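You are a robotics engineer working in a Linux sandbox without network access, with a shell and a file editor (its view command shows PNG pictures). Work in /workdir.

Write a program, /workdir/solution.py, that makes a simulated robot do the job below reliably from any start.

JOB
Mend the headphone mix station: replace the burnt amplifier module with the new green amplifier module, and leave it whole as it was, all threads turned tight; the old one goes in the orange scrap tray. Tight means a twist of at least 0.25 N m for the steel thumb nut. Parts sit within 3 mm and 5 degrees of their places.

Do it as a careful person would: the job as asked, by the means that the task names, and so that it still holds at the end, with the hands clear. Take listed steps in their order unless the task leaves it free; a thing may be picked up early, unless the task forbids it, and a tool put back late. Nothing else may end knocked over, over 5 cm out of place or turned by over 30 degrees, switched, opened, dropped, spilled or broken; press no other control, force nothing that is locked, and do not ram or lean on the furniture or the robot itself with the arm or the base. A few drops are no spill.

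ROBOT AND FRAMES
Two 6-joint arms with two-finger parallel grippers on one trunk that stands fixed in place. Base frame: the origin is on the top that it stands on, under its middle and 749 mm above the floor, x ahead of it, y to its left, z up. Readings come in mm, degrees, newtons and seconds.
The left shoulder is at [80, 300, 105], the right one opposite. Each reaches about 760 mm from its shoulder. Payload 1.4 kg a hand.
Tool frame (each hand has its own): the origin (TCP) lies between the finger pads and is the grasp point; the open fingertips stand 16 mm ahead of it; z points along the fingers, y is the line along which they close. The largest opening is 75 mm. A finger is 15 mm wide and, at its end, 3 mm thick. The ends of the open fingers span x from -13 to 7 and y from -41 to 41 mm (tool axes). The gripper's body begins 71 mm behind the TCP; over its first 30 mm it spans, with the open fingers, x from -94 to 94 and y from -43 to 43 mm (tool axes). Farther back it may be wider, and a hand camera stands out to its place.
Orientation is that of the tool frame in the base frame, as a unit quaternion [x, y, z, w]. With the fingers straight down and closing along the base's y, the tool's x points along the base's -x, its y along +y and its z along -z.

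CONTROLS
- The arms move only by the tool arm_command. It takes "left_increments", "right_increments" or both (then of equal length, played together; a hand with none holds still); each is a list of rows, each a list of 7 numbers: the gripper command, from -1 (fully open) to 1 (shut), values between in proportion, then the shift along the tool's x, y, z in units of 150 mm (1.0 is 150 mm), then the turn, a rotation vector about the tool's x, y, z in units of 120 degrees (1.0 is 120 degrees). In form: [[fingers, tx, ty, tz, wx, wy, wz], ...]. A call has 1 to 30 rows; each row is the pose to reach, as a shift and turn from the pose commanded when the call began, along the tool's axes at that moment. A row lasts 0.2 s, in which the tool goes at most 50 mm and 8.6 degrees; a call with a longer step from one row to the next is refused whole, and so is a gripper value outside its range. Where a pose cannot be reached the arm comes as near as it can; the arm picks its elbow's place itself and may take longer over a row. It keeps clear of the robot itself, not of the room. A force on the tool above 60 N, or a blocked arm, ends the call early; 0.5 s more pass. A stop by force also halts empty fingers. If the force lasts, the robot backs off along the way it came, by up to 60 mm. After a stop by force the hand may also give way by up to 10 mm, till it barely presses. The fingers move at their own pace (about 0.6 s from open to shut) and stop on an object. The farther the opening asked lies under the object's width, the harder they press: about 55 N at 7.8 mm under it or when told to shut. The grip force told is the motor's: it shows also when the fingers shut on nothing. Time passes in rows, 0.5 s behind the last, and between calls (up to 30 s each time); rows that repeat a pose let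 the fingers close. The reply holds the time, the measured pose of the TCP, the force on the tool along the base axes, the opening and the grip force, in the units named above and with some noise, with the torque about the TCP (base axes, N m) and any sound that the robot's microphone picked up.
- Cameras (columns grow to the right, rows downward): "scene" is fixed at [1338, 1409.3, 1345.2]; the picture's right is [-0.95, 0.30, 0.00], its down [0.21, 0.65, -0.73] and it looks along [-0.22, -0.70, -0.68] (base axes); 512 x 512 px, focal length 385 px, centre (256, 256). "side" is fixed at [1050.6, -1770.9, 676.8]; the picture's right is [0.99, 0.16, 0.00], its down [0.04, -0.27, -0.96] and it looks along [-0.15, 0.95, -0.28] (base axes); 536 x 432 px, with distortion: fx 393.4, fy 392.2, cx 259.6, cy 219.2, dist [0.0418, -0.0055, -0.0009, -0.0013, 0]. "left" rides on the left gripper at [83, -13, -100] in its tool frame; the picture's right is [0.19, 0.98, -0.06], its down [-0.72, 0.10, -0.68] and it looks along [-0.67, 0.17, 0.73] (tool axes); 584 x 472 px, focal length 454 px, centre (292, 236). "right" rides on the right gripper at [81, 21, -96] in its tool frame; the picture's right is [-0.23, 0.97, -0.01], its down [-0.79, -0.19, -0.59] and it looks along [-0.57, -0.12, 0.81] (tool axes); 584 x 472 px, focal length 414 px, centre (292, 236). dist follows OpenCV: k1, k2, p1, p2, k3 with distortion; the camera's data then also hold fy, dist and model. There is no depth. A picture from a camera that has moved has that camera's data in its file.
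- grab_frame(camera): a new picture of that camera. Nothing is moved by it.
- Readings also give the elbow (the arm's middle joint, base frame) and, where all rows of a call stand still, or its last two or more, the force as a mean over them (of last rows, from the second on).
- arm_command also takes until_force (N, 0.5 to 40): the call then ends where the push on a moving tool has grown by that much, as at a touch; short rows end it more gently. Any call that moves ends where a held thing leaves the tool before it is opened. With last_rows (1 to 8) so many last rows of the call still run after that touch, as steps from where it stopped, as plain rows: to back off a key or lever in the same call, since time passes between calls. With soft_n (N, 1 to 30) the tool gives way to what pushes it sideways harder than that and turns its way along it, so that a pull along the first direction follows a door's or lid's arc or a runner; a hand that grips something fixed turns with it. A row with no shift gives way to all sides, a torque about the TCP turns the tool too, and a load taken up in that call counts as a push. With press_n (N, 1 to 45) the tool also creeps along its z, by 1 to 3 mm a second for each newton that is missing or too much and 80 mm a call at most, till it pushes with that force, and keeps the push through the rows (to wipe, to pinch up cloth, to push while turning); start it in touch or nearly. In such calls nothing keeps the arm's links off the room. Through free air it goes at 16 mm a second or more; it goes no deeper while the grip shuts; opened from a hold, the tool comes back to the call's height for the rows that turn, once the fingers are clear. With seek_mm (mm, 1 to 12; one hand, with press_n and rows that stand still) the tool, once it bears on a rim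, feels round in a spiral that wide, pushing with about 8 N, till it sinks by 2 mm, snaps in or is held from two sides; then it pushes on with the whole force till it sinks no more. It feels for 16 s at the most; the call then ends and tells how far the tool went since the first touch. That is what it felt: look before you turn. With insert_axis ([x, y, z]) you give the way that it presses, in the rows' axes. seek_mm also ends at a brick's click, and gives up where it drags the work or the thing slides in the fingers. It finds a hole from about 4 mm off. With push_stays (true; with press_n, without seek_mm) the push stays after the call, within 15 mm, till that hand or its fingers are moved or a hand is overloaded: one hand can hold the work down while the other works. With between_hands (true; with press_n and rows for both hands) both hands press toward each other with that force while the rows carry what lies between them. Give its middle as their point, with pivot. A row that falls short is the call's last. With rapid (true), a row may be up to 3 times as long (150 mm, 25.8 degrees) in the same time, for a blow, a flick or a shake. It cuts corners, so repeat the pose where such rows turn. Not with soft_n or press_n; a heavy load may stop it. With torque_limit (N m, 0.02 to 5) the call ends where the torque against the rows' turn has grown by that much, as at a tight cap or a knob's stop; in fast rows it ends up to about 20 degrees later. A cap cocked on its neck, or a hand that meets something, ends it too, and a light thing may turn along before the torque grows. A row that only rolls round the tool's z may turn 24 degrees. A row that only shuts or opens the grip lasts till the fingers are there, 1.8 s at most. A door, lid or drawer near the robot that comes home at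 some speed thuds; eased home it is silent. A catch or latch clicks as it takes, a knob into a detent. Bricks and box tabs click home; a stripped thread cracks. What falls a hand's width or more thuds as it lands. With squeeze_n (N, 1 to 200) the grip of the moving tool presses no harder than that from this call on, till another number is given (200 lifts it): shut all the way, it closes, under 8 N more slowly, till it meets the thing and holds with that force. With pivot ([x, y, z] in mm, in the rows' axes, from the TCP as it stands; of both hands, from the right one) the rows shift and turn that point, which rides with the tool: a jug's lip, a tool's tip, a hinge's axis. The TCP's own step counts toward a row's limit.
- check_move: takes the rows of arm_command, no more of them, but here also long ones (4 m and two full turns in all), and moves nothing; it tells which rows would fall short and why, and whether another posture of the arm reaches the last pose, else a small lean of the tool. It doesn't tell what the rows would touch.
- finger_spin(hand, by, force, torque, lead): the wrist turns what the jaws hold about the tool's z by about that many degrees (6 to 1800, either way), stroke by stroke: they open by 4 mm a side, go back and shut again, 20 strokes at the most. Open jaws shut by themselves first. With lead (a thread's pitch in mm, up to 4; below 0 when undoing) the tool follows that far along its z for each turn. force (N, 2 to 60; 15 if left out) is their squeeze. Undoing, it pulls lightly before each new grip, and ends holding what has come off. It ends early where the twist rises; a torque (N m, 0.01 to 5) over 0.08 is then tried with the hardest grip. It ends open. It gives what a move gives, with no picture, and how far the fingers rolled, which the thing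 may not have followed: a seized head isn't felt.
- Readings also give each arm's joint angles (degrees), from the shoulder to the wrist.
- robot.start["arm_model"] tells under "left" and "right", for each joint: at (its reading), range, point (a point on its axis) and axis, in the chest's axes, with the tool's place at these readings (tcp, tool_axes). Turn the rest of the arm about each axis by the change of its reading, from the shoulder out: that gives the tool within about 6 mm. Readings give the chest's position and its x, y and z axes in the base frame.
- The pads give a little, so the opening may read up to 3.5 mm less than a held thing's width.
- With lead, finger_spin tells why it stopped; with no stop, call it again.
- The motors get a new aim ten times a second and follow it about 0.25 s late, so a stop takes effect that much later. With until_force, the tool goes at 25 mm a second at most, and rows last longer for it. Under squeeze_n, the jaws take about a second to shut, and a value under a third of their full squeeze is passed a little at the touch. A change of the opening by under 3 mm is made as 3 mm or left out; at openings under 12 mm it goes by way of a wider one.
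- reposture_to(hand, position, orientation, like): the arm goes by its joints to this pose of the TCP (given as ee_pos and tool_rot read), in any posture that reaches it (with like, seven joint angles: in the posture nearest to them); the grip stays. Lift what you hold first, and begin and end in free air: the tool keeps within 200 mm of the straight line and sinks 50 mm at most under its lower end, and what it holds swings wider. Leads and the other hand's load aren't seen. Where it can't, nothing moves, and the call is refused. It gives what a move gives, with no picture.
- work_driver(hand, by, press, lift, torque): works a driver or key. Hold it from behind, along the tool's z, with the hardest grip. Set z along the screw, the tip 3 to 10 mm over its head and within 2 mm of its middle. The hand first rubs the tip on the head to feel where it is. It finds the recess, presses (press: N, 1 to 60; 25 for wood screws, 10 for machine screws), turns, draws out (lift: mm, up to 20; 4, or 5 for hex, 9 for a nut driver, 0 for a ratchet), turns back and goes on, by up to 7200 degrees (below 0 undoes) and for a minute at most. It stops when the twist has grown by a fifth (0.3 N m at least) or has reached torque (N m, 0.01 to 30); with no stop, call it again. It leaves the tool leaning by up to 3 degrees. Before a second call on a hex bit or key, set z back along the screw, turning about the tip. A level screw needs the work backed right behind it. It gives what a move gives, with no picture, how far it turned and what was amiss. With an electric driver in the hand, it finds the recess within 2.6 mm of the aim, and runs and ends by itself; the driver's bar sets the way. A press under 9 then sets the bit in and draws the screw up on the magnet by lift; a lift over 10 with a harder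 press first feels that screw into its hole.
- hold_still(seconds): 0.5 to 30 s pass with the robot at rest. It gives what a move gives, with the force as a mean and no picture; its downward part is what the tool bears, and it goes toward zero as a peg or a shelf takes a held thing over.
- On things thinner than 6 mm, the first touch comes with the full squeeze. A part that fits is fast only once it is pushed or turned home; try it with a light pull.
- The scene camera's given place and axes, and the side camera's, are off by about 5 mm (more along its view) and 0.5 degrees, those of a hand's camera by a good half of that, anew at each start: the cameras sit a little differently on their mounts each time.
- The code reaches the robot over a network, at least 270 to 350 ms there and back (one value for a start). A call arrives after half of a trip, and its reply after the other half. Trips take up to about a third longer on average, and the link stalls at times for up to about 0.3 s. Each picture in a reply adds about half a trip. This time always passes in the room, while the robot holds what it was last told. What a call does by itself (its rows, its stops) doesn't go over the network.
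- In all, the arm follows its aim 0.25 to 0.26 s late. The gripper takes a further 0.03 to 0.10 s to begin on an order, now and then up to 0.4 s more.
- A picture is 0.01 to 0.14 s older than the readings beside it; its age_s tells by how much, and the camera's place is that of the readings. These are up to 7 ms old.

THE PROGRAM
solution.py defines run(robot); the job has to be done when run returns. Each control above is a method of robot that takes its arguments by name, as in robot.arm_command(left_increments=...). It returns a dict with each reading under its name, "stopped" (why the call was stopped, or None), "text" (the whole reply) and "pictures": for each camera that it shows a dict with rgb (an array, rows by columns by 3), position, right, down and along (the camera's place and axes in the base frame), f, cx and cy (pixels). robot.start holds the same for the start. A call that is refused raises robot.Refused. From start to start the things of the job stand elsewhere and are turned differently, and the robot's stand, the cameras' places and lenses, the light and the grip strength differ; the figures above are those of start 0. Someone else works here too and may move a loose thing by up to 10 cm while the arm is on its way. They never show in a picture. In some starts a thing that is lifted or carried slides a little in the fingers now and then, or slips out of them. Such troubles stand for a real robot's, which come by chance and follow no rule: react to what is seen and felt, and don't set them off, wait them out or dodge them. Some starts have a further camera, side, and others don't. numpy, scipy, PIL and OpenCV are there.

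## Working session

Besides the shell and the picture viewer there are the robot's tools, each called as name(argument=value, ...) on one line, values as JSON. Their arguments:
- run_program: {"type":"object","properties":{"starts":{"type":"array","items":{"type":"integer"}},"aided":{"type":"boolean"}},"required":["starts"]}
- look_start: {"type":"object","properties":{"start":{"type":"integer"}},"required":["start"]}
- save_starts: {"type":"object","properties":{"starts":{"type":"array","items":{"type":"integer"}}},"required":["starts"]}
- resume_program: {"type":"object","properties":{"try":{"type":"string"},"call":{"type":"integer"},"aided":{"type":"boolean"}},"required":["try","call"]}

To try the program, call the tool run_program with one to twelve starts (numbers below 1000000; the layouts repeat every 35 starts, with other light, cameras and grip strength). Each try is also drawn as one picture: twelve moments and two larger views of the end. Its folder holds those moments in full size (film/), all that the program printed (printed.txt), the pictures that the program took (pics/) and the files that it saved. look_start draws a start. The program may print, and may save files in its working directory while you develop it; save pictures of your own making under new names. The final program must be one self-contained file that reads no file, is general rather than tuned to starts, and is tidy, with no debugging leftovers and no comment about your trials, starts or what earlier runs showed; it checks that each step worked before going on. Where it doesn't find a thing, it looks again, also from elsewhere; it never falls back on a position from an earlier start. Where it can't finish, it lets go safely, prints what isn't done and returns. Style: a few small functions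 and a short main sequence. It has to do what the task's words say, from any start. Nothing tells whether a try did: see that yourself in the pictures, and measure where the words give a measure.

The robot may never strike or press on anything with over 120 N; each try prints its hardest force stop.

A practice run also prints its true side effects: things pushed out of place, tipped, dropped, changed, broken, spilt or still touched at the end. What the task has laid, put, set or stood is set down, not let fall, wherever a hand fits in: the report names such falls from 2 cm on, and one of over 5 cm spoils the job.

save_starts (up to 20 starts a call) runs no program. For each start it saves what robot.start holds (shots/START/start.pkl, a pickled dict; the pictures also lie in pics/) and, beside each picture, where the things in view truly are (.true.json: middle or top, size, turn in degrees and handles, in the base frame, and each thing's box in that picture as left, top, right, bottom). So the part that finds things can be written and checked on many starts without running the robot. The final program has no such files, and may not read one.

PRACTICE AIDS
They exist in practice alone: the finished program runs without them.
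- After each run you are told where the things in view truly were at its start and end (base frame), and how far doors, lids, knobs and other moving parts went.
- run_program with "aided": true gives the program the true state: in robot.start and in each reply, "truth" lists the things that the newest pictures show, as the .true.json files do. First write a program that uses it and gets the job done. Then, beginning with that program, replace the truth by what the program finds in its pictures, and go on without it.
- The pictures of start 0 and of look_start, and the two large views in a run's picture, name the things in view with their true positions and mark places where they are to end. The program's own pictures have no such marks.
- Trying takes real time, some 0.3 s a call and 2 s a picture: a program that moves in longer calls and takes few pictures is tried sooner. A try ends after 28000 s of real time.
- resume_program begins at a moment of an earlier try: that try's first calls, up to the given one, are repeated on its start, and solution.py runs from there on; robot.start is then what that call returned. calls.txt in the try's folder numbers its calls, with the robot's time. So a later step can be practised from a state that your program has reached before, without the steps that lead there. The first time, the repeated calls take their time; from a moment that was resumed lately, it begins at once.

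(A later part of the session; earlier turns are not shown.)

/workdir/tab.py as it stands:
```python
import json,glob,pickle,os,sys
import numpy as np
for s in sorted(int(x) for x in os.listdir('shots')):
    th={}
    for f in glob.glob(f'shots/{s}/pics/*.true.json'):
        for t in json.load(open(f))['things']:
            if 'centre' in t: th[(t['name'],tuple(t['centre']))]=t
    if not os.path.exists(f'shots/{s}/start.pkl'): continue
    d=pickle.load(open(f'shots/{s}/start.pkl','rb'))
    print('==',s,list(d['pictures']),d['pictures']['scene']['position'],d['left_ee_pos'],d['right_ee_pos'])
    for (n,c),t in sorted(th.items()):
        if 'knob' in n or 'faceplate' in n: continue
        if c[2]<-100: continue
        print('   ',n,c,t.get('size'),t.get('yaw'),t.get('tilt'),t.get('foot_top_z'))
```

```bash
cd /workdir && ls && cat dev.py && cat lab.py
```

```text
__pycache__
dev.py
err.py
fing.py
geo.py
lab.py
lag.py
m.py
mont.py
pics
runs
shots
solution.py
start0
stiff.py
tab.py
v
vis.py
import numpy as np, cv2, pickle
from scipy.spatial.transform import Rotation as Rot
DOWN=np.array([[-1.,0,0],[0,1,0],[0,0,-1]])
def rz(d): return Rot.from_euler('z',d,degrees=True).as_matrix()
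def ry(d): return Rot.from_euler('y',d,degrees=True).as_matrix()
def rx(d): return Rot.from_euler('x',d,degrees=True).as_matrix()
def ori(yaw=0,pitch=0,roll=0):
    "yaw about base z, pitch outward, roll about the tool's own axis (seen from above ccw)"
    return rz(yaw)@ry(-pitch)@rz(roll)@DOWN
class Kin:
    def __init__(s,model,chest):
        s.at=np.array(model['at']);s.rng=np.array(model['range']);s.pt=np.array(model['point'])+chest;s.ax=np.array(model['axis'])
        s.tcp=np.array(model['tcp'])+chest;s.R0=np.array(model['tool_axes']).T
        s.J=[0,1,3,4,5,6]
    def fk(s,q):
        R=np.eye(3);t=np.zeros(3);axs=[];pts=[]
        for i in s.J:
            a=s.ax[i]/np.linalg.norm(s.ax[i])
            axs.append(R@a);pts.append(R@s.pt[i]+t)
            Ri=cv2.Rodrigues(a*np.radians(q[i]-s.at[i]))[0]
            t=t+R@(s.pt[i]-Ri@s.pt[i]);R=R@Ri
        return R@s.tcp+t,R@s.R0,np.array(axs),np.array(pts)
    def ik(s,p,R,q0=None):
        az=np.degrees(np.arctan2(p[1]-s.pt[0][1],p[0]-s.pt[0][0]))*s.ax[0][2]
        q=np.array([az,20,0,90,60,90,0.]) if q0 is None else np.array(q0,float)
        for it in range(60):
            pp,RR,axs,pts=s.fk(q)
            e=np.r_[p-pp,200*Rot.from_matrix(R@RR.T).as_rotvec()]
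            if np.linalg.norm(e)<0.05:break
            Jm=np.vstack([np.cross(axs,pp-pts).T,200*axs.T])
            dq=np.degrees(np.linalg.solve(Jm.T@Jm+100*np.eye(6),Jm.T@e))
            q[s.J]+=dq*min(1,25/np.abs(dq).max())
        m=np.minimum(q-s.rng[:,0],s.rng[:,1]-q)[s.J]
        return q,np.linalg.norm(e),m.min()
class Arm:
    def __init__(s,robot,side):
        s.r=robot;s.side=side;s.last=robot.start;s.g=-1.0
        if 'arm_model' in robot.start: s.kin=Kin(robot.start['arm_model'][side],np.array(robot.start['chest position']))
    @property
    def p(s): return np.array(s.last[s.side+'_ee_pos'])
    @property
    def R(s): return Rot.from_quat(s.last[s.side+'_tool_rot']).as_matrix()
    def rows(s,rows,**k):
        s.last=s.r.arm_command(**{s.side+'_increments':rows},**k);return s.last
    def delta(s,dp,rv=(0,0,0),step=30,astep=7,hold=1,**k):
        dp=np.array(dp,float);rv=np.array(rv,float)
        n=max(1,int(np.ceil(max(np.linalg.norm(dp)/step,np.linalg.norm(rv)/astep))))
        rows=[[s.g,*(dp*f/150),*(rv*f/120)] for f in [(i+1)/n for i in range(n)]+[1]*hold]
        return s.rows([[float(x) for x in r] for r in rows[:30]],**k)
    def go(s,p,R=None,**k):
        R=s.R if R is None else R
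        return s.delta(s.R.T@(np.array(p)-s.p),np.degrees(Rot.from_matrix(s.R.T@R).as_rotvec()),**k)
    def pic(s,name=None):
        r=s.r.grab_frame(camera=s.side); s.last=r if s.side+'_ee_pos' in r else s.last
        return r
class Rec:
    "records all calls"
    def __init__(s,robot,name='rec.pkl'):
        s._r=robot;s.start=robot.start;s.Refused=robot.Refused;s._f=open(name,'wb');pickle.dump(('start',{},dict(robot.start)),s._f);s._f.flush()
    def __getattr__(s,n):
        f=getattr(s._r,n)
        def g(**k):
            r=f(**k);pickle.dump((n,k,dict(r)),s._f);s._f.flush();return r
        return g
def loadrec(fn):
    out=[]
    with open(fn,'rb') as f:
        while True:
            try: out.append(pickle.load(f))
            except EOFError: return out
from geo import *
from dev import Kin,Rec,ori,DOWN,rz,ry,rx
import fing
np.set_printoptions(suppress=True,linewidth=200,precision=2)
KP=np.array([80,80,80,10,10,10.])
class Arm:
    def __init__(s,robot,side,model=None):
        s.r=robot;s.side=side;s.last=robot.start;s.g=-1.0
        s.kin=Kin((model or robot.start['arm_model'])[side],np.array([0,0,105.]));s.cmd=s.read;s.fr=np.array([.45,.8,.7,.8,.4,.5])
    @property
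    def read(s): return readpose(s.last,s.side)
    @property
    def width(s): return s.last[s.side+'_width']
    @property
    def force(s): return np.array(s.last[s.side+'_contact_force'])
    @property
    def q(s): return np.array(s.last[s.side+'_joint angles'])
    def joints(s,T): return s.kin.ik(T[:3,3],T[:3,:3],s.q)[0]
    def fk(s,q): p,R,_,_=s.kin.fk(q);return pose(R,p)
    def sh(s,t):
        r=s.last;print(t,r['t'],s.read[:3,3],log6(s.read@pose(DOWN.T))[3:],'F',r[s.side+'_contact_force'],r[s.side+'_torque'],'w',s.width,r[s.side+'_gripper_force'],r['stopped'] or '',[l for l in r['text'].split('\n') if not l.startswith(('left','right','chest','t:'))] or '')
    def send(s,poses,**k):
        rows=[[float(s.g),*(log6(inv(s.cmd)@T)/np.repeat([150,120],3)).tolist()] for T in poses]
        s.last=s.r.arm_command(**{s.side+'_increments':rows},**k);s.cmd=poses[-1]
        if s.last['stopped'] or 'press_n' in k: s.cmd=s.read
        return s.last
    def move(s,T,step=30,astep=7,hold=0,**k):
        x=log6(inv(s.cmd)@T);n=max(1,int(np.ceil(max(np.linalg.norm(x[:3])/step,np.linalg.norm(x[3:])/astep))))
        return s.send([s.cmd@exp6(x*(i+1)/n) for i in range(n)]+[T]*hold,**k)
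    def jump(s,T):
        s.last=s.r.reposture_to(hand=s.side,position=T[:3,3].tolist(),orientation=Rot.from_matrix(T[:3,:3]).as_quat().tolist());s.cmd=T
    def grip(s,w,**k):
        s.g=1-w/37.5;return s.send([s.cmd],**k)
    def settle(s,T,tol=.4,n=6,v=False):
        qt=s.joints(T);J=s.kin.J
        for i in range(n):
            e=log6(inv(s.read)@T)
            if v:print('   settle',e)
            if np.linalg.norm(e[:3])<tol and np.linalg.norm(e[3:])<tol: break
            qm=s.joints(s.read);qc=s.joints(s.cmd);d=(qt-qm)[J];lag=(qc-qm)[J]
            need=np.abs(d)>np.array([.03,.04,.04,.08,.1,.15])
            sg=np.sign(d);qc[J]+=need*(d+sg*np.maximum(.75*s.fr-sg*lag,0))
            s.move(s.fk(qc))
        return i
    def comp(s):
        p,R,ax,pt=s.kin.fk(s.q);J=np.c_[np.cross(ax,p-pt)/1000,ax].T
        return J@np.diag(1/KP)@J.T*np.repeat([1000,57.3],3)[:,None]
    def shot(s):
        sh=Shot(s.r.grab_frame(camera=s.side)['pictures'][s.side]);sh.tool=s.read;sh.width=s.width
        if hasattr(s,'TC'): fmask(sh,s.TC,s.width)
        return sh
    def calib(s):
        sh=s.shot();T0=inv(sh.cam)@s.read;m=fing.fingers(FP,s.width);T,_=shifts(sh,m,T0,30);T=pose(T0[:3,:3],T[:3,3])
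        s.TC,q,n,H=fit(sh,m,T,[3,3,3,.05,.05,.05],(10,8,5,3,3),T0);print('calib',log6(inv(T0)@s.TC),q)
    def find(s,model,S,wide=False,sig=(10,10,10,5,5,5),sh=None):
        "object pose in the read frame"
        sh=sh or s.shot();T=s.TC@inv(sh.tool)@S;best=None
        for rot in((-4,-2,0,2,4) if wide else (0,)):
          for dz in((-8,0,8) if wide else (0,)):
            T1,sc=shifts(sh,model,exp6([0,0,dz,0,0,rot])@T,75 if wide else 24)
            if best is None or sc>best[0]:best=sc,T1
        T,q,n,H=fit(sh,model,best[1],sig,(12,8,6,4,3,3));S2=sh.tool@inv(s.TC)@T
        print('find',round(q,2),n,log6(inv(S)@S2));return S2
def up(T,d): return pose(p=(0,0,d))@T
def at(S,p,yaw): return S@pose(rz(yaw)@DOWN,p)
```

```bash
cd /workdir && cat vis.py && cat fing.py && cat geo.py && cat m.py && cat solution.py
```

```text
import numpy as np, cv2
from scipy.spatial.transform import Rotation as Rot
def pose(R=np.eye(3),p=(0,0,0)):
    T=np.eye(4);T[:3,:3]=R;T[:3,3]=p;return T
def inv(T): return pose(T[:3,:3].T,-T[:3,:3].T@T[:3,3])
def app(T,P): return np.asarray(P,float)@T[:3,:3].T+T[:3,3]
def exp6(x): return pose(cv2.Rodrigues(np.radians(np.asarray(x[3:6],float)))[0],x[:3])
def log6(T): return np.r_[T[:3,3],np.degrees(Rot.from_matrix(T[:3,:3]).as_rotvec())]
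def readpose(r,side): return pose(Rot.from_quat(r[side+'_tool_rot']).as_matrix(),r[side+'_ee_pos'])
def campose(p):
    u,_,vt=np.linalg.svd(np.array([p['right'],p['down'],p['along']]).T);return pose(u@vt,p['position'])
MIX=np.array([[.333,.333,.333],[1,-1,0],[.5,.5,-1]],np.float32)*np.array([[1],[1.2],[1.0]],np.float32)
def feature(rgb): return np.log(np.asarray(rgb,np.float32)+20)@MIX.T
class Shot:
    def __init__(s,pic):
        s.rgb=pic['rgb'];s.f=pic['f'];s.c=np.array([pic['cx']-.5,pic['cy']-.5]);s.cam=campose(pic)
        s.soft=cv2.GaussianBlur(s.rgb.astype(np.float32),(0,0),0.7);s.feat=feature(s.soft);s.maps={};s.h,s.w=s.rgb.shape[:2]
        s.mask=np.zeros((s.h,s.w),np.uint8)
    def px(s,Q): return Q[...,:2]/np.maximum(Q[...,2:],1)*s.f+s.c
    def free(s,uv,m=3):
        ok=(uv[:,0]>m)&(uv[:,0]<s.w-1-m)&(uv[:,1]>m)&(uv[:,1]<s.h-1-m)
        i=np.where(ok[:,None],uv,0).round().astype(int)
        return ok&(s.mask[i[:,1],i[:,0]]==0)
def sample(img,uv):
    uv=uv.astype(np.float32)
    return cv2.remap(img,uv[...,0],uv[...,1],cv2.INTER_LINEAR,borderMode=cv2.BORDER_REPLICATE)
# edges: rows of [point(3), outward direction across the edge(3), tangent(3), contrast(3)]
def contrast(inside,outside):
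    d=feature(outside)-feature(inside);return d/np.linalg.norm(d)
ANY=np.zeros(3)
def line(a,b,out,w=ANY,step=3,n=None):
    a,b=np.array(a,float),np.array(b,float);L=np.linalg.norm(b-a);n=n or max(2,int(round(L/step)))
    t=(np.arange(n)+.5)/n
    return np.c_[a+t[:,None]*(b-a),np.tile(np.r_[out,(b-a)/L,w],(n,1))]
def circle(c,r,w=ANY,n=24,sign=1):
    a=(np.arange(n)+.5)*2*np.pi/n;o=np.c_[np.cos(a),np.sin(a),0*a]
    return np.c_[c+r*o,sign*o,-o[:,1],o[:,0],0*a,np.tile(w,(n,1))]
def rect(c,sx,sy,w=ANY,step=3,n=None):
    c=np.array(c,float);k=[np.array([i*sx/2,j*sy/2,0])+c for i,j in((-1,-1),(1,-1),(1,1),(-1,1))]
    return np.vstack([line(k[i],k[(i+1)%4],o,w,step,n and n[i%2]) for i,o in enumerate(([0,-1,0],[1,0,0],[0,1,0],[-1,0,0]))])
def flanks(eye,c,r0,z0,r1,z1,w=ANY,n=4):
    d=eye[:2]-c[:2];D=np.linalg.norm(d);k=(r1-r0)/(z1-z0)
    h=np.arccos(np.clip((r0+k*(eye[2]-z0))/D,-1,1));out=[]
    for a in np.arctan2(d[1],d[0])+np.array([h,-h]):
        o=np.array([np.cos(a),np.sin(a),0]);out.append(line([*(c[:2]+r0*o[:2]),z0],[*(c[:2]+r1*o[:2]),z1],o,w,n=n))
    return np.vstack(out)
def hidden(eye,P,cyls=(),boxes=()):
    D=eye-P;hid=np.zeros(len(P),bool);D=np.where(np.abs(D)<1e-9,1e-9,D)
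    for x,y,r,z0,z1 in cyls:
        q=P[:,:2]-(x,y);a=(D[:,:2]**2).sum(1);b=(q*D[:,:2]).sum(1);disc=b*b-a*((q*q).sum(1)-r*r);s=np.sqrt(np.maximum(disc,0))
        ta,tb=(z0-P[:,2])/D[:,2],(z1-P[:,2])/D[:,2]
        lo=np.maximum((-b-s)/a,np.minimum(ta,tb));hi=np.minimum((-b+s)/a,np.maximum(ta,tb))
        hid|=(disc>0)&(hi>np.maximum(lo,0)+1e-3)
    for a,b in boxes:
        ta,tb=(np.array(a)-P)/D,(np.array(b)-P)/D
        hid|=np.maximum(ta,tb).min(1)>np.maximum(np.minimum(ta,tb).max(1),0)+1e-3
    return hid
def project(shot,T,E):
    Q=app(T,E[:,:3]);uv=shot.px(Q)
    t=shot.px(Q+.1*E[:,6:9]@T[:3,:3].T)-uv;o=shot.px(Q+.1*E[:,3:6]@T[:3,:3].T)-uv
    n=np.c_[t[:,1],-t[:,0]]/(np.linalg.norm(t,axis=1,keepdims=True)+1e-12)
    n*=np.where((n*o).sum(1)<0,-1,1)[:,None]
    return Q,uv,n
def measure(shot,uv,n,W,L):
    k=np.arange(-L-2,L+3,1.0);t=np.c_[-n[:,1],n[:,0]]
    base=uv[:,None]+k[None,:,None]*n[:,None]
    rgb=sum(sample(shot.soft,base+j*t[:,None]) for j in(-1,0,1))/3
    prof=feature(rgb)
    g=prof[:,2:]-prof[:,:-2]
    mag=np.linalg.norm(g,axis=2)
    r=np.where(W.any(1)[:,None],np.einsum('nkc,nc->nk',g,W),mag)
    r=np.where(r>0.45*mag,r,0)
    peak=np.zeros_like(r);peak[:,1:-1]=np.where((r[:,1:-1]>=r[:,:-2])&(r[:,1:-1]>r[:,2:]),r[:,1:-1],0)
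    kk=k[1:-1]
    i=np.argmax(np.minimum(peak,0.25+0.2*peak)*np.exp(-.5*(kk/(0.7*L))**2),1).clip(2,len(kk)-3);j=np.arange(len(r))
    lin=rgb[:,2:]-rgb[:,:-2];near=np.einsum('nkc,nc->nk',lin[j[:,None],i[:,None]+np.arange(-2,3)],lin[j,i])
    m=near[:,1:4].argmax(1);a,b,c=near[j,m],near[j,m+1],near[j,m+2]
    return kk[i]+m-1+np.clip(.5*(a-c)/np.minimum(a-2*b+c,-1e-6),-.5,.5),peak[j,i]
def fit(shot,model,T,sigma,ranges=(10,6,4,3,3),T0=None):
    T0=T if T0 is None else T0;info=np.diag(1/np.array(sigma,float)**2);q=0;E=None
    for L in ranges:
        E=model(inv(T)[:3,3]);Q,uv,n=project(shot,T,E);ok=shot.free(uv)&(Q[:,2]>20)
        if ok.sum()<6: return T,0,0,None
        E,uv,n=E[ok],uv[ok],n[ok];d,s=measure(shot,uv,n,E[:,9:12],L);target=(uv*n).sum(1)+d
        for c in (L,L/2,L/3):
            Q=app(T,E[:,:3]);r=target-(shot.px(Q)*n).sum(1)
            g=np.c_[n,-(n*Q[:,:2]).sum(1)/Q[:,2]]*shot.f/Q[:,2:]@T[:3,:3]
            J=np.c_[g,np.cross(E[:,:3],g)*np.pi/180]
            w=np.clip((s-.03)/.12,0,1)*np.clip(1-(r/(1.3*c))**2,0,1)**2
            H=J.T@(J*w[:,None])+info
            T=T@exp6(np.linalg.solve(H,J.T@(w*r)-info@log6(inv(T0)@T)))
    good=(np.abs(r)<1)&(s>.05)
    return T,good.mean(),good.sum(),H
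PAD=80
def response(shot,key,k=3):
    if not hasattr(shot,'grad'):
        f=cv2.GaussianBlur(cv2.resize(shot.feat,None,fx=1/k,fy=1/k,interpolation=cv2.INTER_AREA),(0,0),.6)
        m=(cv2.resize(shot.mask,f.shape[1::-1],interpolation=cv2.INTER_NEAREST)==0)[...,None]
        shot.grad=cv2.Sobel(f,-1,1,0,ksize=1)*m,cv2.Sobel(f,-1,0,1,ksize=1)*m
    if key not in shot.maps:
        gx,gy=shot.grad;c,s=np.cos(key[0]*np.pi/8),np.sin(key[0]*np.pi/8);w=np.float32(key[1:])
        g,x=gx*np.float32(c)+gy*np.float32(s),gx*np.float32(s)-gy*np.float32(c);gg=np.einsum('ijc,ijc->ij',g,g)
        r=np.maximum(g@w,0)**2 if w.any() else gg
        shot.maps[key]=np.pad(r/(gg+2*np.einsum('ijc,ijc->ij',x,x)+.02),PAD)
    return shot.maps[key]
def shifts(shot,model,T,reach,k=3):
    m=min(int(reach/k),PAD//2)
    E=model(inv(T)[:3,3]);Q,uv,n=project(shot,T,E);S=np.zeros((2*m+1,2*m+1),np.float32)
    ij=((uv+.5)/k-.5).round().astype(int);o=(np.arctan2(n[:,1],n[:,0])*8/np.pi).round().astype(int)%16
    ok=(Q[:,2]>20)&(ij>=-m).all(1)&(ij<(shot.w//k+m,shot.h//k+m)).all(1)
    for (u,v),a,w in zip((ij[ok]+PAD).tolist(),o[ok].tolist(),E[ok,9:12].tolist()):
        S+=response(shot,(a,*w))[v-m:v+m+1,u-m:u+m+1]
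    v,u=np.unravel_index(S.argmax(),S.shape);du,dv=(u-m)*k,(v-m)*k
    return exp6([0,0,0,-np.degrees(dv/shot.f),np.degrees(du/shot.f),0])@T,S.max()
def draw(shot,T,E,img=None,col=(0,255,255),s=2):
    img=cv2.resize(shot.rgb[...,::-1],None,fx=s,fy=s,interpolation=cv2.INTER_CUBIC) if img is None else img
    Q,uv,n=project(shot,T,E);ok=shot.free(uv)&(Q[:,2]>20)
    for p in uv[ok]: cv2.circle(img,tuple(((p+.5)*s-.5).round().astype(int)),1,col,-1)
    return img
from vis import *
from dev import loadrec
import pickle,os
from scipy.optimize import least_squares
DARK=contrast((60,55,60),(130,150,120))
FP={'xf': 6.6, 'xb': -6.7, 'tip': 14.4, 'y0': 2.94, 'ky': 7.53, 'kz': -12.55, 'y2': 25.0, 'z2': -55.3, 'x2': -43, 'yi': 1.5, 'kx': 6.73, 'x3': 7.2}
def fingers(P,w):
    def model(eye):
        E=[]
        for s in(-1,1):
            pt=lambda x,y,z:np.array([x,s*(w/2+y),z])
            a,b,c=pt(P['xf'],P['y0'],P['tip']),pt(P['kx'],P['ky'],P['kz']),pt(P['x3'],P['y2'],P['z2'])
            E.append(line(a+(b-a)*.08,b+(a-b)*.1,[0,s,0],ANY,n=12));E.append(line(b+(c-b)*.08,c+(b-c)*.2,[0,s,0],ANY,n=14))
            E.append(line(pt(P['xf'],.8,P['tip']+.3),pt(P['xf'],2,P['tip']+.3),[0,0,1],n=2))
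            if s*eye[1]<w/2-4:
                a,b=pt(P['xb'],0,P['tip']),pt(P['x2'],P['yi'],-30)
                E.append(line(a+(b-a)*.1,b,[0,-s,0],n=16))
                f=pt(P['xf'],0,P['tip']);E.append(line(f+(a-f)*.15,a+(f-a)*.2,[0,-s,0],n=5))
        return np.vstack(E)
    return model
if __name__=='__main__':
    obs=[]
    for s in sorted(int(x) for x in os.listdir('shots')):
        if not os.path.exists(f'shots/{s}/start.pkl'): continue
        d=pickle.load(open(f'shots/{s}/start.pkl','rb'))
        if d['left_ee_pos'][0]<350: continue
        for h in('left','right'):
            sh=Shot(d['pictures'][h]);T=inv(sh.cam)@readpose(d,h);obs.append([[(sh,75)],T,T])
    rec=loadrec('runs/005_start1/rec.pkl');L=[]
    for i in range(len(rec)-10,len(rec),2):
        sh=Shot(rec[i+1][2]['pictures']['right']);L.append((sh,rec[i][2]['right_width']))
    T=inv(sh.cam)@readpose(rec[i][2],'right');obs.append([L[:4],T,T])
    sig=[2,2,2,.2,.2,.2]
    P=dict(FP);keys=list(P)
    for o in obs:
        sh,w=o[0][0];T,_=shifts(sh,fingers(P,w),o[1],24);T=pose(o[1][:3,:3],T[:3,3])
        o[1],q,n,H=fit(sh,fingers(P,w),T,sig,(8,5,3),o[2])
    for it,L in enumerate((6,5,4,3,3,3)):
        n=len(keys)+6*len(obs);H=np.eye(n)*1e-4;b=np.zeros(n);qs=[]
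        for k,(shs,T,T0) in enumerate(obs):
            sl=np.r_[np.arange(len(keys)),len(keys)+6*k+np.arange(6)]
            for sh,w in shs:
                eye=inv(T)[:3,3];E=fingers(P,w)(eye);Q,uv,nn=project(sh,T,E);d,s=measure(sh,uv,nn,E[:,9:],L)
                J=[((sh.px(app(T,fingers({**P,a:P[a]+.01},w)(eye)[:,:3]))-uv)*nn).sum(1)/.01 for a in keys]
                J+=[((sh.px(app(T@exp6(.01*np.eye(6)[a]),E[:,:3]))-uv)*nn).sum(1)/.01 for a in range(6)]
                J=np.array(J).T;wt=sh.free(uv)*np.clip((s-.03)/.12,0,1)*np.clip(1-(d/(.6*L))**2,0,1)**2*4
                H[np.ix_(sl,sl)]+=J.T@(J*wt[:,None]);b[sl]+=J.T@(wt*d);qs.append((np.abs(d)<1)[sh.free(uv)].mean())
            e=log6(inv(T0)@T);s6=sl[-6:];H[s6,s6]+=1/np.square(sig);b[s6]-=e/np.square(sig)
        x=np.linalg.solve(H,b)
        for i,a in enumerate(keys):P[a]+=x[i]
        for k,o in enumerate(obs):o[1]=o[1]@exp6(x[len(keys)+6*k:][:6])
        print({a:round(float(v),2) for a,v in P.items()},np.mean(qs))
    e=np.array([log6(inv(o[2])@o[1]) for o in obs]);print(e.mean(0).round(2),e.std(0).round(2));print(e[-1],np.round(qs,2))
    from m import mont
    mont('v/a.png',[draw(o[0][-1][0],o[1],fingers(P,o[0][-1][1])(inv(o[1])[:3,3])) for o in (obs[0],obs[3],obs[10],obs[-1])],2,.8)
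from vis import *
from dev import loadrec
import fing
FP={'xf': 6.6, 'xb': -6.7, 'tip': 14.4, 'y0': 2.94, 'ky': 7.53, 'kz': -12.55, 'y2': 25.0, 'z2': -55.3, 'x2': -40, 'yi': 1.1, 'kx': 6.73, 'x3': 7.2}
def fmask(shot,T,w,grow=4):
    m=np.zeros((shot.h,shot.w),np.uint8)
    for s in(-1,1):
        secs=[(15.5,-7,3),(-12.5,-26,7.6),(-56,-50,26),(-90,-50,27)]
        for a,b in zip(secs,secs[1:]):
            P=[(x,s*(w/2+y),z) for z,xb,t in(a,b) for x in(7,xb) for y in(0,t)]
            cv2.fillConvexPoly(m,cv2.convexHull(shot.px(app(T,P)).round().astype(np.int32)),1)
    P=[(x,y,z) for x in(7,-60) for y in(-70,70) for z in(-62,-100)]
    cv2.fillConvexPoly(m,cv2.convexHull(shot.px(app(T,P)).round().astype(np.int32)),1)
    shot.mask=cv2.dilate(m,np.ones((2*grow+1,)*2,np.uint8))
GREY=(150,140,145)
COL=[(200,30,40),(235,185,30),(30,140,60),(25,70,170),(235,225,225)]
SP=dict(pitch=42,ky=-32,ro=17,ri=14,dy=21.5,dr=1.75,my=26,mx=60,mw=30,fx=52.3,fy=22.3,mz=20,nx=86,ny=34,nr=12.2,nz=14.7,nh=3,kr=10.3,kz=22.3,kr0=10.8)
def station(P):
    def model(eye):
        E=[rect((0,0,0),219.3,129.5,n=(40,24))]
        cy=[]
        for k,c in enumerate(COL):
            o=np.array([(k-2)*P['pitch'],P['ky'],0])
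            E+=[circle(o,P['ro'],contrast(c,GREY),32),circle(o,P['ri'],contrast(GREY,c),20),circle(o+[0,P['dy'],0],P['dr'],contrast((30,30,30),GREY),6)]
            E+=[flanks(eye,o,P['kr0'],6,P['kr'],19)]
            t=circle(o+[0,0,P['kz']],P['kr'],ANY,24);E.append(t[(t[:,3:6]@(EYE0-o)<0)&(t[:,4]<.9)])
            cy+=[(o[0],o[1],9.0,0,21),(o[0],o[1],11.5,0,4)]
        E+=[rect((0,P['my'],P['mz']),P['fx'],P['fy'],contrast((240,200,140),(60,50,50)),n=(14,7)),rect((0,P['my'],0),P['mx'],P['mw'],contrast((30,30,30),GREY),n=(14,7))]
        for s in(-1,1):
            o=np.array([s*P['nx'],P['ny'],P['nz']])
            t=circle(o,P['nr'],ANY,24);E+=[t[t[:,3:6]@(EYE0-o)<0],circle(o,P['nh'],contrast((10,10,10),(70,65,70)),8)]
            cy+=[(o[0],o[1],11.5,6,14)]
        E=np.vstack(E)
        E0=E if FIX[0] is None else FIX[0]
        if FIX[0] is None or True:
            hid=hidden(eye,E0[:,:3]+E0[:,3:6]*.6,cy,[((-P['mx']/2+.1,P['my']-P['mw']/2+.1,0),(P['mx']/2-.1,P['my']+P['mw']/2-.1,P['mz']-.5))])
        return E,~hid
    return model
FIX=[None];EYE0=np.zeros(3)
def vis_model(P):
    def m(eye):
        EYE0[:]=eye;E,v=station(P)(eye);return E[v]
    return m
def bundle(obs,full,P,ranges,keys=None):
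    "obs: list of [shot,T]; full(P)(eye)->E,visible"
    keys=keys or list(P)
    for L in ranges:
        n=len(keys)+6*len(obs);H=np.eye(n)*1e-2;b=np.zeros(n);qs=[]
        for k,(sh,T) in enumerate(obs):
            sl=np.r_[np.arange(len(keys)),len(keys)+6*k+np.arange(6)]
            eye=inv(T)[:3,3];EYE0[:]=eye;E,v=full(P)(eye);Q,uv,nn=project(sh,T,E);v=v&sh.free(uv);d,s=measure(sh,uv,nn,E[:,9:],L)
            J=[]
            for a in keys:
                E2=full({**P,a:P[a]+1e-4})(eye)[0]
                J.append(((sh.px(app(T,E2[:,:3]))-uv)*nn).sum(1)/1e-4 if len(E2)==len(E) else np.zeros(len(E)))
            J+=[((sh.px(app(T@exp6(.01*np.eye(6)[a]),E[:,:3]))-uv)*nn).sum(1)/.01 for a in range(6)]
            J=np.array(J).T;wt=v*np.clip((s-.03)/.12,0,1)*np.clip(1-(d/(.6*L))**2,0,1)**2
            H[np.ix_(sl,sl)]+=J.T@(J*wt[:,None]);b[sl]+=J.T@(wt*d);qs.append((np.abs(d)<1)[v].mean())
        x=np.linalg.solve(H,b)
        for i,a in enumerate(keys):P[a]+=x[i]
        for k,o in enumerate(obs):o[1]=o[1]@exp6(x[len(keys)+6*k:][:6])
    print({a:round(float(v),2) for a,v in P.items()},np.mean(qs));return qs
def handeye(rec,side,idx):
    "tool in camera"
    T0=None
    for i in idx:
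        sh=Shot(rec[i][2]['pictures'][side]);r=rec[i-1][2];w=r[side+'_width']
        if T0 is None:
            T0=inv(sh.cam)@readpose(r,side);T,_=shifts(sh,fing.fingers(FP,w),T0,30);T=pose(T0[:3,:3],T[:3,3])
        T,q,n,H=fit(sh,fing.fingers(FP,w),T,[3,3,3,.05,.05,.05],(10,8,5,3,3),T0);print(log6(inv(T0)@T).round(2),q)
    return T
if __name__=='__main__':
    from m import mont
    import pickle
    rec=loadrec('runs/005_start1/rec.pkl')
    TC=handeye(rec,'right',range(len(rec)-9,len(rec)-2,2))
    S=pose(Rot.from_euler('z',-93,degrees=True).as_matrix(),(301,-195,35));obs=[];rd=[]
    for i in range(3,39,2):
        sh=Shot(rec[i][2]['pictures']['right']);r=rec[i-1][2];fmask(sh,TC,75)
        T=TC@inv(readpose(r,'right'))@S;best=None
        for rot in(-4,-2,0,2,4):
          for dz in(-8,0,8):
            T1,sc=shifts(sh,vis_model(SP),exp6([0,0,dz,0,0,rot])@T,75)
            if best is None or sc>best[0]:best=sc,T1
        T,q,n,H=fit(sh,vis_model(SP),best[1],[10,10,10,5,5,5],(12,8,6,4));obs.append([sh,T]);rd.append(r);print(i,round(best[0]),round(q,2),n)
    P=dict(SP)
    print(np.round(bundle(obs,station,P,(10,8,8,6,6,5,4,3,3)),2))
    pickle.dump((TC,rd,[o[1] for o in obs]),open('v/o.pkl','wb'))
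    mont('v/a.png',[draw(o[0],o[1],vis_model(P)(inv(o[1])[:3,3]))[:600] for o in obs[0:18:3]],2,.8)
import sys,cv2,numpy as np,os
def mont(out,files,n=None,scale=1):
    ims=[cv2.imread(f) if isinstance(f,str) else f for f in files]
    if scale!=1: ims=[cv2.resize(i,None,fx=scale,fy=scale,interpolation=cv2.INTER_CUBIC if scale>1 else cv2.INTER_AREA) for i in ims]
    h=max(i.shape[0] for i in ims); w=max(i.shape[1] for i in ims)
    n=n or (3 if len(ims)>4 else min(2,len(ims)))
    o=np.zeros((h*((len(ims)+n-1)//n),w*n,3),np.uint8)
    for k,i in enumerate(ims):
        i=i.copy()
        if isinstance(files[k],str): cv2.putText(i,files[k][-30:-4],(5,14),0,0.45,(0,255,255),1)
        o[k//n*h:k//n*h+i.shape[0],k%n*w:k%n*w+i.shape[1]]=i
    cv2.imwrite(out,o)
if __name__=='__main__':
    mont(sys.argv[1],sys.argv[2:],int(os.environ.get('N',0)) or None,float(os.environ.get('S',1)))
import sys,os; sys.path.insert(0,'/workdir')
from lab import *
def run(robot):
    robot=Rec(robot)
    a=Arm(robot,'right');M=vis_model(SP)
    a.jump(pose(ori(0,0),(330,-360,110)));a.calib()
    S=pose(rz(-93),(301,-195,35));yaw=110
    a.move(at(S,(0,-40,90),yaw));S=a.find(M,S,True)
    a.grip(34)
    spots=[(330,-390),(330,-430),(290,-390),(290,-430),(250,-390)]
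    for k in range(5):
        p=np.array([(k-2)*42,-32,0.])
        a.move(at(S,p+[0,0,60],yaw));S=a.find(M,S)
        G=at(S,p+[0,0,21],yaw)
        a.move(up(G,22));a.settle(up(G,22),v=True);S=a.find(M,S);G=at(S,p+[0,0,21],yaw)
        a.move(G,step=10);a.settle(G,v=True);S=a.find(M,S);a.sh('at')
        a.grip(0);a.sh('grip');a.shot()
        C=a.comp();print(C[:,2])
        for i in range(10):
            a.move(up(a.cmd,5),hold=2);a.sh('pull')
            if a.read[2,3]>G[2,3]+25:break
        a.move(up(G,45));a.shot()
        P=pose(ori(0,0),(*spots[k],-8+20))
        a.move(up(P,90));a.move(up(P,10));a.sh('above');a.move(up(P,-8),step=4,hold=2);a.sh('down');a.grip(34);a.move(up(P,40));a.shot();a.move(up(P,100))
    a.move(at(S,(0,-40,90),yaw));a.shot()
    a.move(at(S,(0,-30,50),yaw));a.shot()
```

```bash
cd /workdir && python tab.py 2>&1 | head -60; ls runs runs/008_start1 runs/008_start1/film; cat start0/pics/000_scene.true.json 2>/dev/null | head -50
```

```text
== 0 ['scene', 'right', 'left', 'side'] [1338.  1409.3 1345.2] [397.2, 294.4, 114.5] [399.9, -294.7, 119.2]
    green amplifier module (336.0, 318.0, 12.0) [30.0, 30.0, 24.0] 138.0 0 [0.0, 24.0]
    grey spares board (255.0, 248.0, -1.0) [130.0, 220.0, 16.0] 105.0 0 [-9.0, 7.0]
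    mix station case (244.0, -215.0, 20.0) [220.0, 130.0, 58.0] 85.0 0 [-9.0, 49.0]
    orange scrap tray (218.0, 227.0, 11.0) [90.0, 90.0, 22.0] -89.0 0 [0.0, 22.0]
    pink polishing cloth (95.0, -600.0, 9.0) None None None None
    steel thumb nut (203.0, -298.0, 41.0) [24.0, 24.0, 15.0] 85.0 0 [34.0, 49.0]
    steel thumb nut (218.0, -127.0, 41.0) [24.0, 24.0, 15.0] 85.0 0 [34.0, 49.0]
== 1 ['scene', 'right', 'left', 'side'] [-664.6  821.5 1335.4] [396.6, 293.8, 115.4] [398.1, -294.7, 120.2]
    care kit leaflet (631.0, 195.0, 227.0) [420.0, 193.0, 265.0] -86.0 0 [94.0, 360.0]
    green amplifier module (22.0, -535.0, 7.0) [30.0, 30.0, 24.0] 157.0 40 [-12.0, 26.0]
    grey spares board (146.0, -541.0, 0.0) [130.0, 220.0, 16.0] -84.0 0 [-8.0, 8.0]
    mix station case (301.0, -195.0, 21.0) [220.0, 130.0, 58.0] -93.0 0 [-8.0, 50.0]
    mix station leaflet (657.0, -246.0, 227.0) [420.0, 193.0, 265.0] -88.0 0 [94.0, 360.0]
    orange scrap tray (206.0, -527.0, 12.0) [90.0, 90.0, 22.0] 15.0 0 [1.0, 23.0]
    pink polishing cloth (292.0, 290.0, 10.0) None None None None
    steel thumb nut (330.0, -283.0, 43.0) [24.0, 24.0, 15.0] -93.0 0 [35.0, 50.0]
== 2 ['scene', 'right', 'left', 'side'] [1578.1 -835.5 1251.3] [394.6, 294.5, 121.3] [397.0, -294.2, 121.6]
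    green amplifier module (408.0, 167.0, 11.0) [30.0, 30.0, 24.0] 72.0 0 [-1.0, 23.0]
    grey spares board (281.0, 229.0, 7.0) [130.0, 220.0, 16.0] 90.0 0 [-1.0, 15.0]
    mix station case (261.0, -26.0, 28.0) [220.0, 130.0, 58.0] 89.0 0 [-1.0, 57.0]
    orange scrap tray (218.0, 222.0, 19.0) [90.0, 90.0, 22.0] 174.0 0 [8.0, 30.0]
    pink polishing cloth (84.0, -589.0, 17.0) None None None None
    steel thumb nut (226.0, -112.0, 49.0) [24.0, 24.0, 15.0] 89.0 0 [42.0, 57.0]
    yellow kids t-shirt (51.0, 535.0, 31.0) None None None None
== 3 ['scene', 'right', 'left', 'side'] [1627.9 1713.1 1490. ] [397.6, 294.3, 122.9] [398.9, -294.8, 120.2]
    green amplifier module (396.0, 252.0, 15.0) [30.0, 30.0, 24.0] -133.0 0 [3.0, 27.0]
    grey spares board (305.0, 215.0, 2.0) [130.0, 220.0, 16.0] 86.0 0 [-6.0, 10.0]
    mix station case (295.0, -134.0, 23.0) [220.0, 130.0, 58.0] 121.0 0 [-6.0, 52.0]
    orange scrap tray (256.0, 215.0, 14.0) [90.0, 90.0, 22.0] 105.0 0 [3.0, 25.0]
    pink polishing cloth (101.0, -588.0, 12.0) None None None None
    steel thumb nut (221.0, -78.0, 44.0) [24.0, 24.0, 15.0] 121.0 0 [37.0, 52.0]
    steel thumb nut (310.0, -225.0, 44.0) [24.0, 24.0, 15.0] 121.0 0 [37.0, 52.0]
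== 4 ['scene', 'right', 'left', 'side'] [-773.6 -567.2  894. ] [395.6, 294.0, 128.0] [398.2, -293.9, 124.7]
    green amplifier module (362.0, 171.0, 6.0) [30.0, 30.0, 24.0] 97.0 0 [-6.0, 18.0]
    grey spares board (268.0, 232.0, 2.0) [130.0, 220.0, 16.0] 106.0 0 [-6.0, 10.0]
    mix station case (327.0, -43.0, 23.0) [220.0, 130.0, 58.0] 89.0 0 [-6.0, 52.0]
    orange scrap tray (237.0, 220.0, 14.0) [90.0, 90.0, 22.0] 180.0 0 [3.0, 25.0]
    steel thumb nut (292.0, -129.0, 44.0) [24.0, 24.0, 15.0] 89.0 0 [37.0, 52.0]
    steel thumb nut (294.0, 43.0, 44.0) [24.0, 24.0, 15.0] 89.0 0 [37.0, 52.0]
== 5 ['scene', 'right', 'left', 'side'] [-538.8  991.8  840.4] [399.8, 294.4, 126.4] [397.0, -294.4, 120.8]
    green amplifier module (424.0, 338.0, 9.0) [30.0, 30.0, 24.0] -111.0 0 [-3.0, 21.0]
    grey spares board (313.0, 250.0, 5.0) [130.0, 220.0, 16.0] 87.0 0 [-3.0, 13.0]
    mix station case (339.0, -200.0, 26.0) [220.0, 130.0, 58.0] 58.0 0 [-3.0, 55.0]
    orange scrap tray (295.0, 280.0, 17.0) [90.0, 90.0, 22.0] -109.0 0 [6.0, 28.0]
    pink polishing cloth (216.0, -587.0, 15.0) None None None None
    steel thumb nut (264.0, -255.0, 48.0) [24.0, 24.0, 15.0] 58.0 0 [40.0, 55.0]
    steel thumb nut (356.0, -110.0, 48.0) [24.0, 24.0, 15.0] 58.0 0 [40.0, 55.0]
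== 6 ['scene', 'right', 'left', 'side'] [1414.4 -717.9 1406.7] [397.4, 294.7, 115.8] [398.3, -294.3, 120.3]
    green amplifier module (381.0, 285.0, 14.0) [30.0, 30.0, 24.0] 14.0 0 [2.0, 26.0]
    grey spares board (282.0, 259.0, 1.0) [130.0, 220.0, 16.0] 98.0 0 [-7.0, 9.0]
    mix station case (236.0, -84.0, 22.0) [220.0, 130.0, 58.0] 125.0 0 [-7.0, 51.0]
    orange scrap tray (227.0, 240.0, 13.0) [90.0, 90.0, 22.0] 89.0 0 [2.0, 24.0]
    pink polishing cloth (78.0, -588.0, 11.0) None None None None
    steel thumb nut (159.0, -33.0, 43.0) [24.0, 24.0, 15.0] 125.0 0 [36.0, 51.0]
    steel thumb nut (257.0, -174.0, 43.0) [24.0, 24.0, 15.0] 125.0 0 [36.0, 51.0]
    yellow kids t-shirt (36.0, 535.0, 24.0) None None None None
== 7 ['scene', 'right', 'left', 'side'] [792.6 562.1 668.6] [398.7, 294.1, 114.3] [398.2, -294.2, 119.6]
    care kit leaflet (605.0, 259.0, 231.0) [420.0, 193.0, 265.0] -83.0 0 [98.0, 363.0]
    green amplifier module (98.0, -580.0, 8.0) [30.0, 30.0, 24.0] -177.0 0 [-4.0, 20.0]
runs:
002_start1
004_start1
005_start1
006_start1
007_start1
008_start1

runs/008_start1:
calls.txt
film
film.png
pics
printed.txt
rec.pkl
solution.py

runs/008_start1/film:
00_0s.png
01_17s.png
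02_34s.png
03_51s.png
04_68s.png
05_85s.png
06_97s.png
07_115s.png
08_137s.png
09_162s.png
10_192s.png
11_221s.png
```

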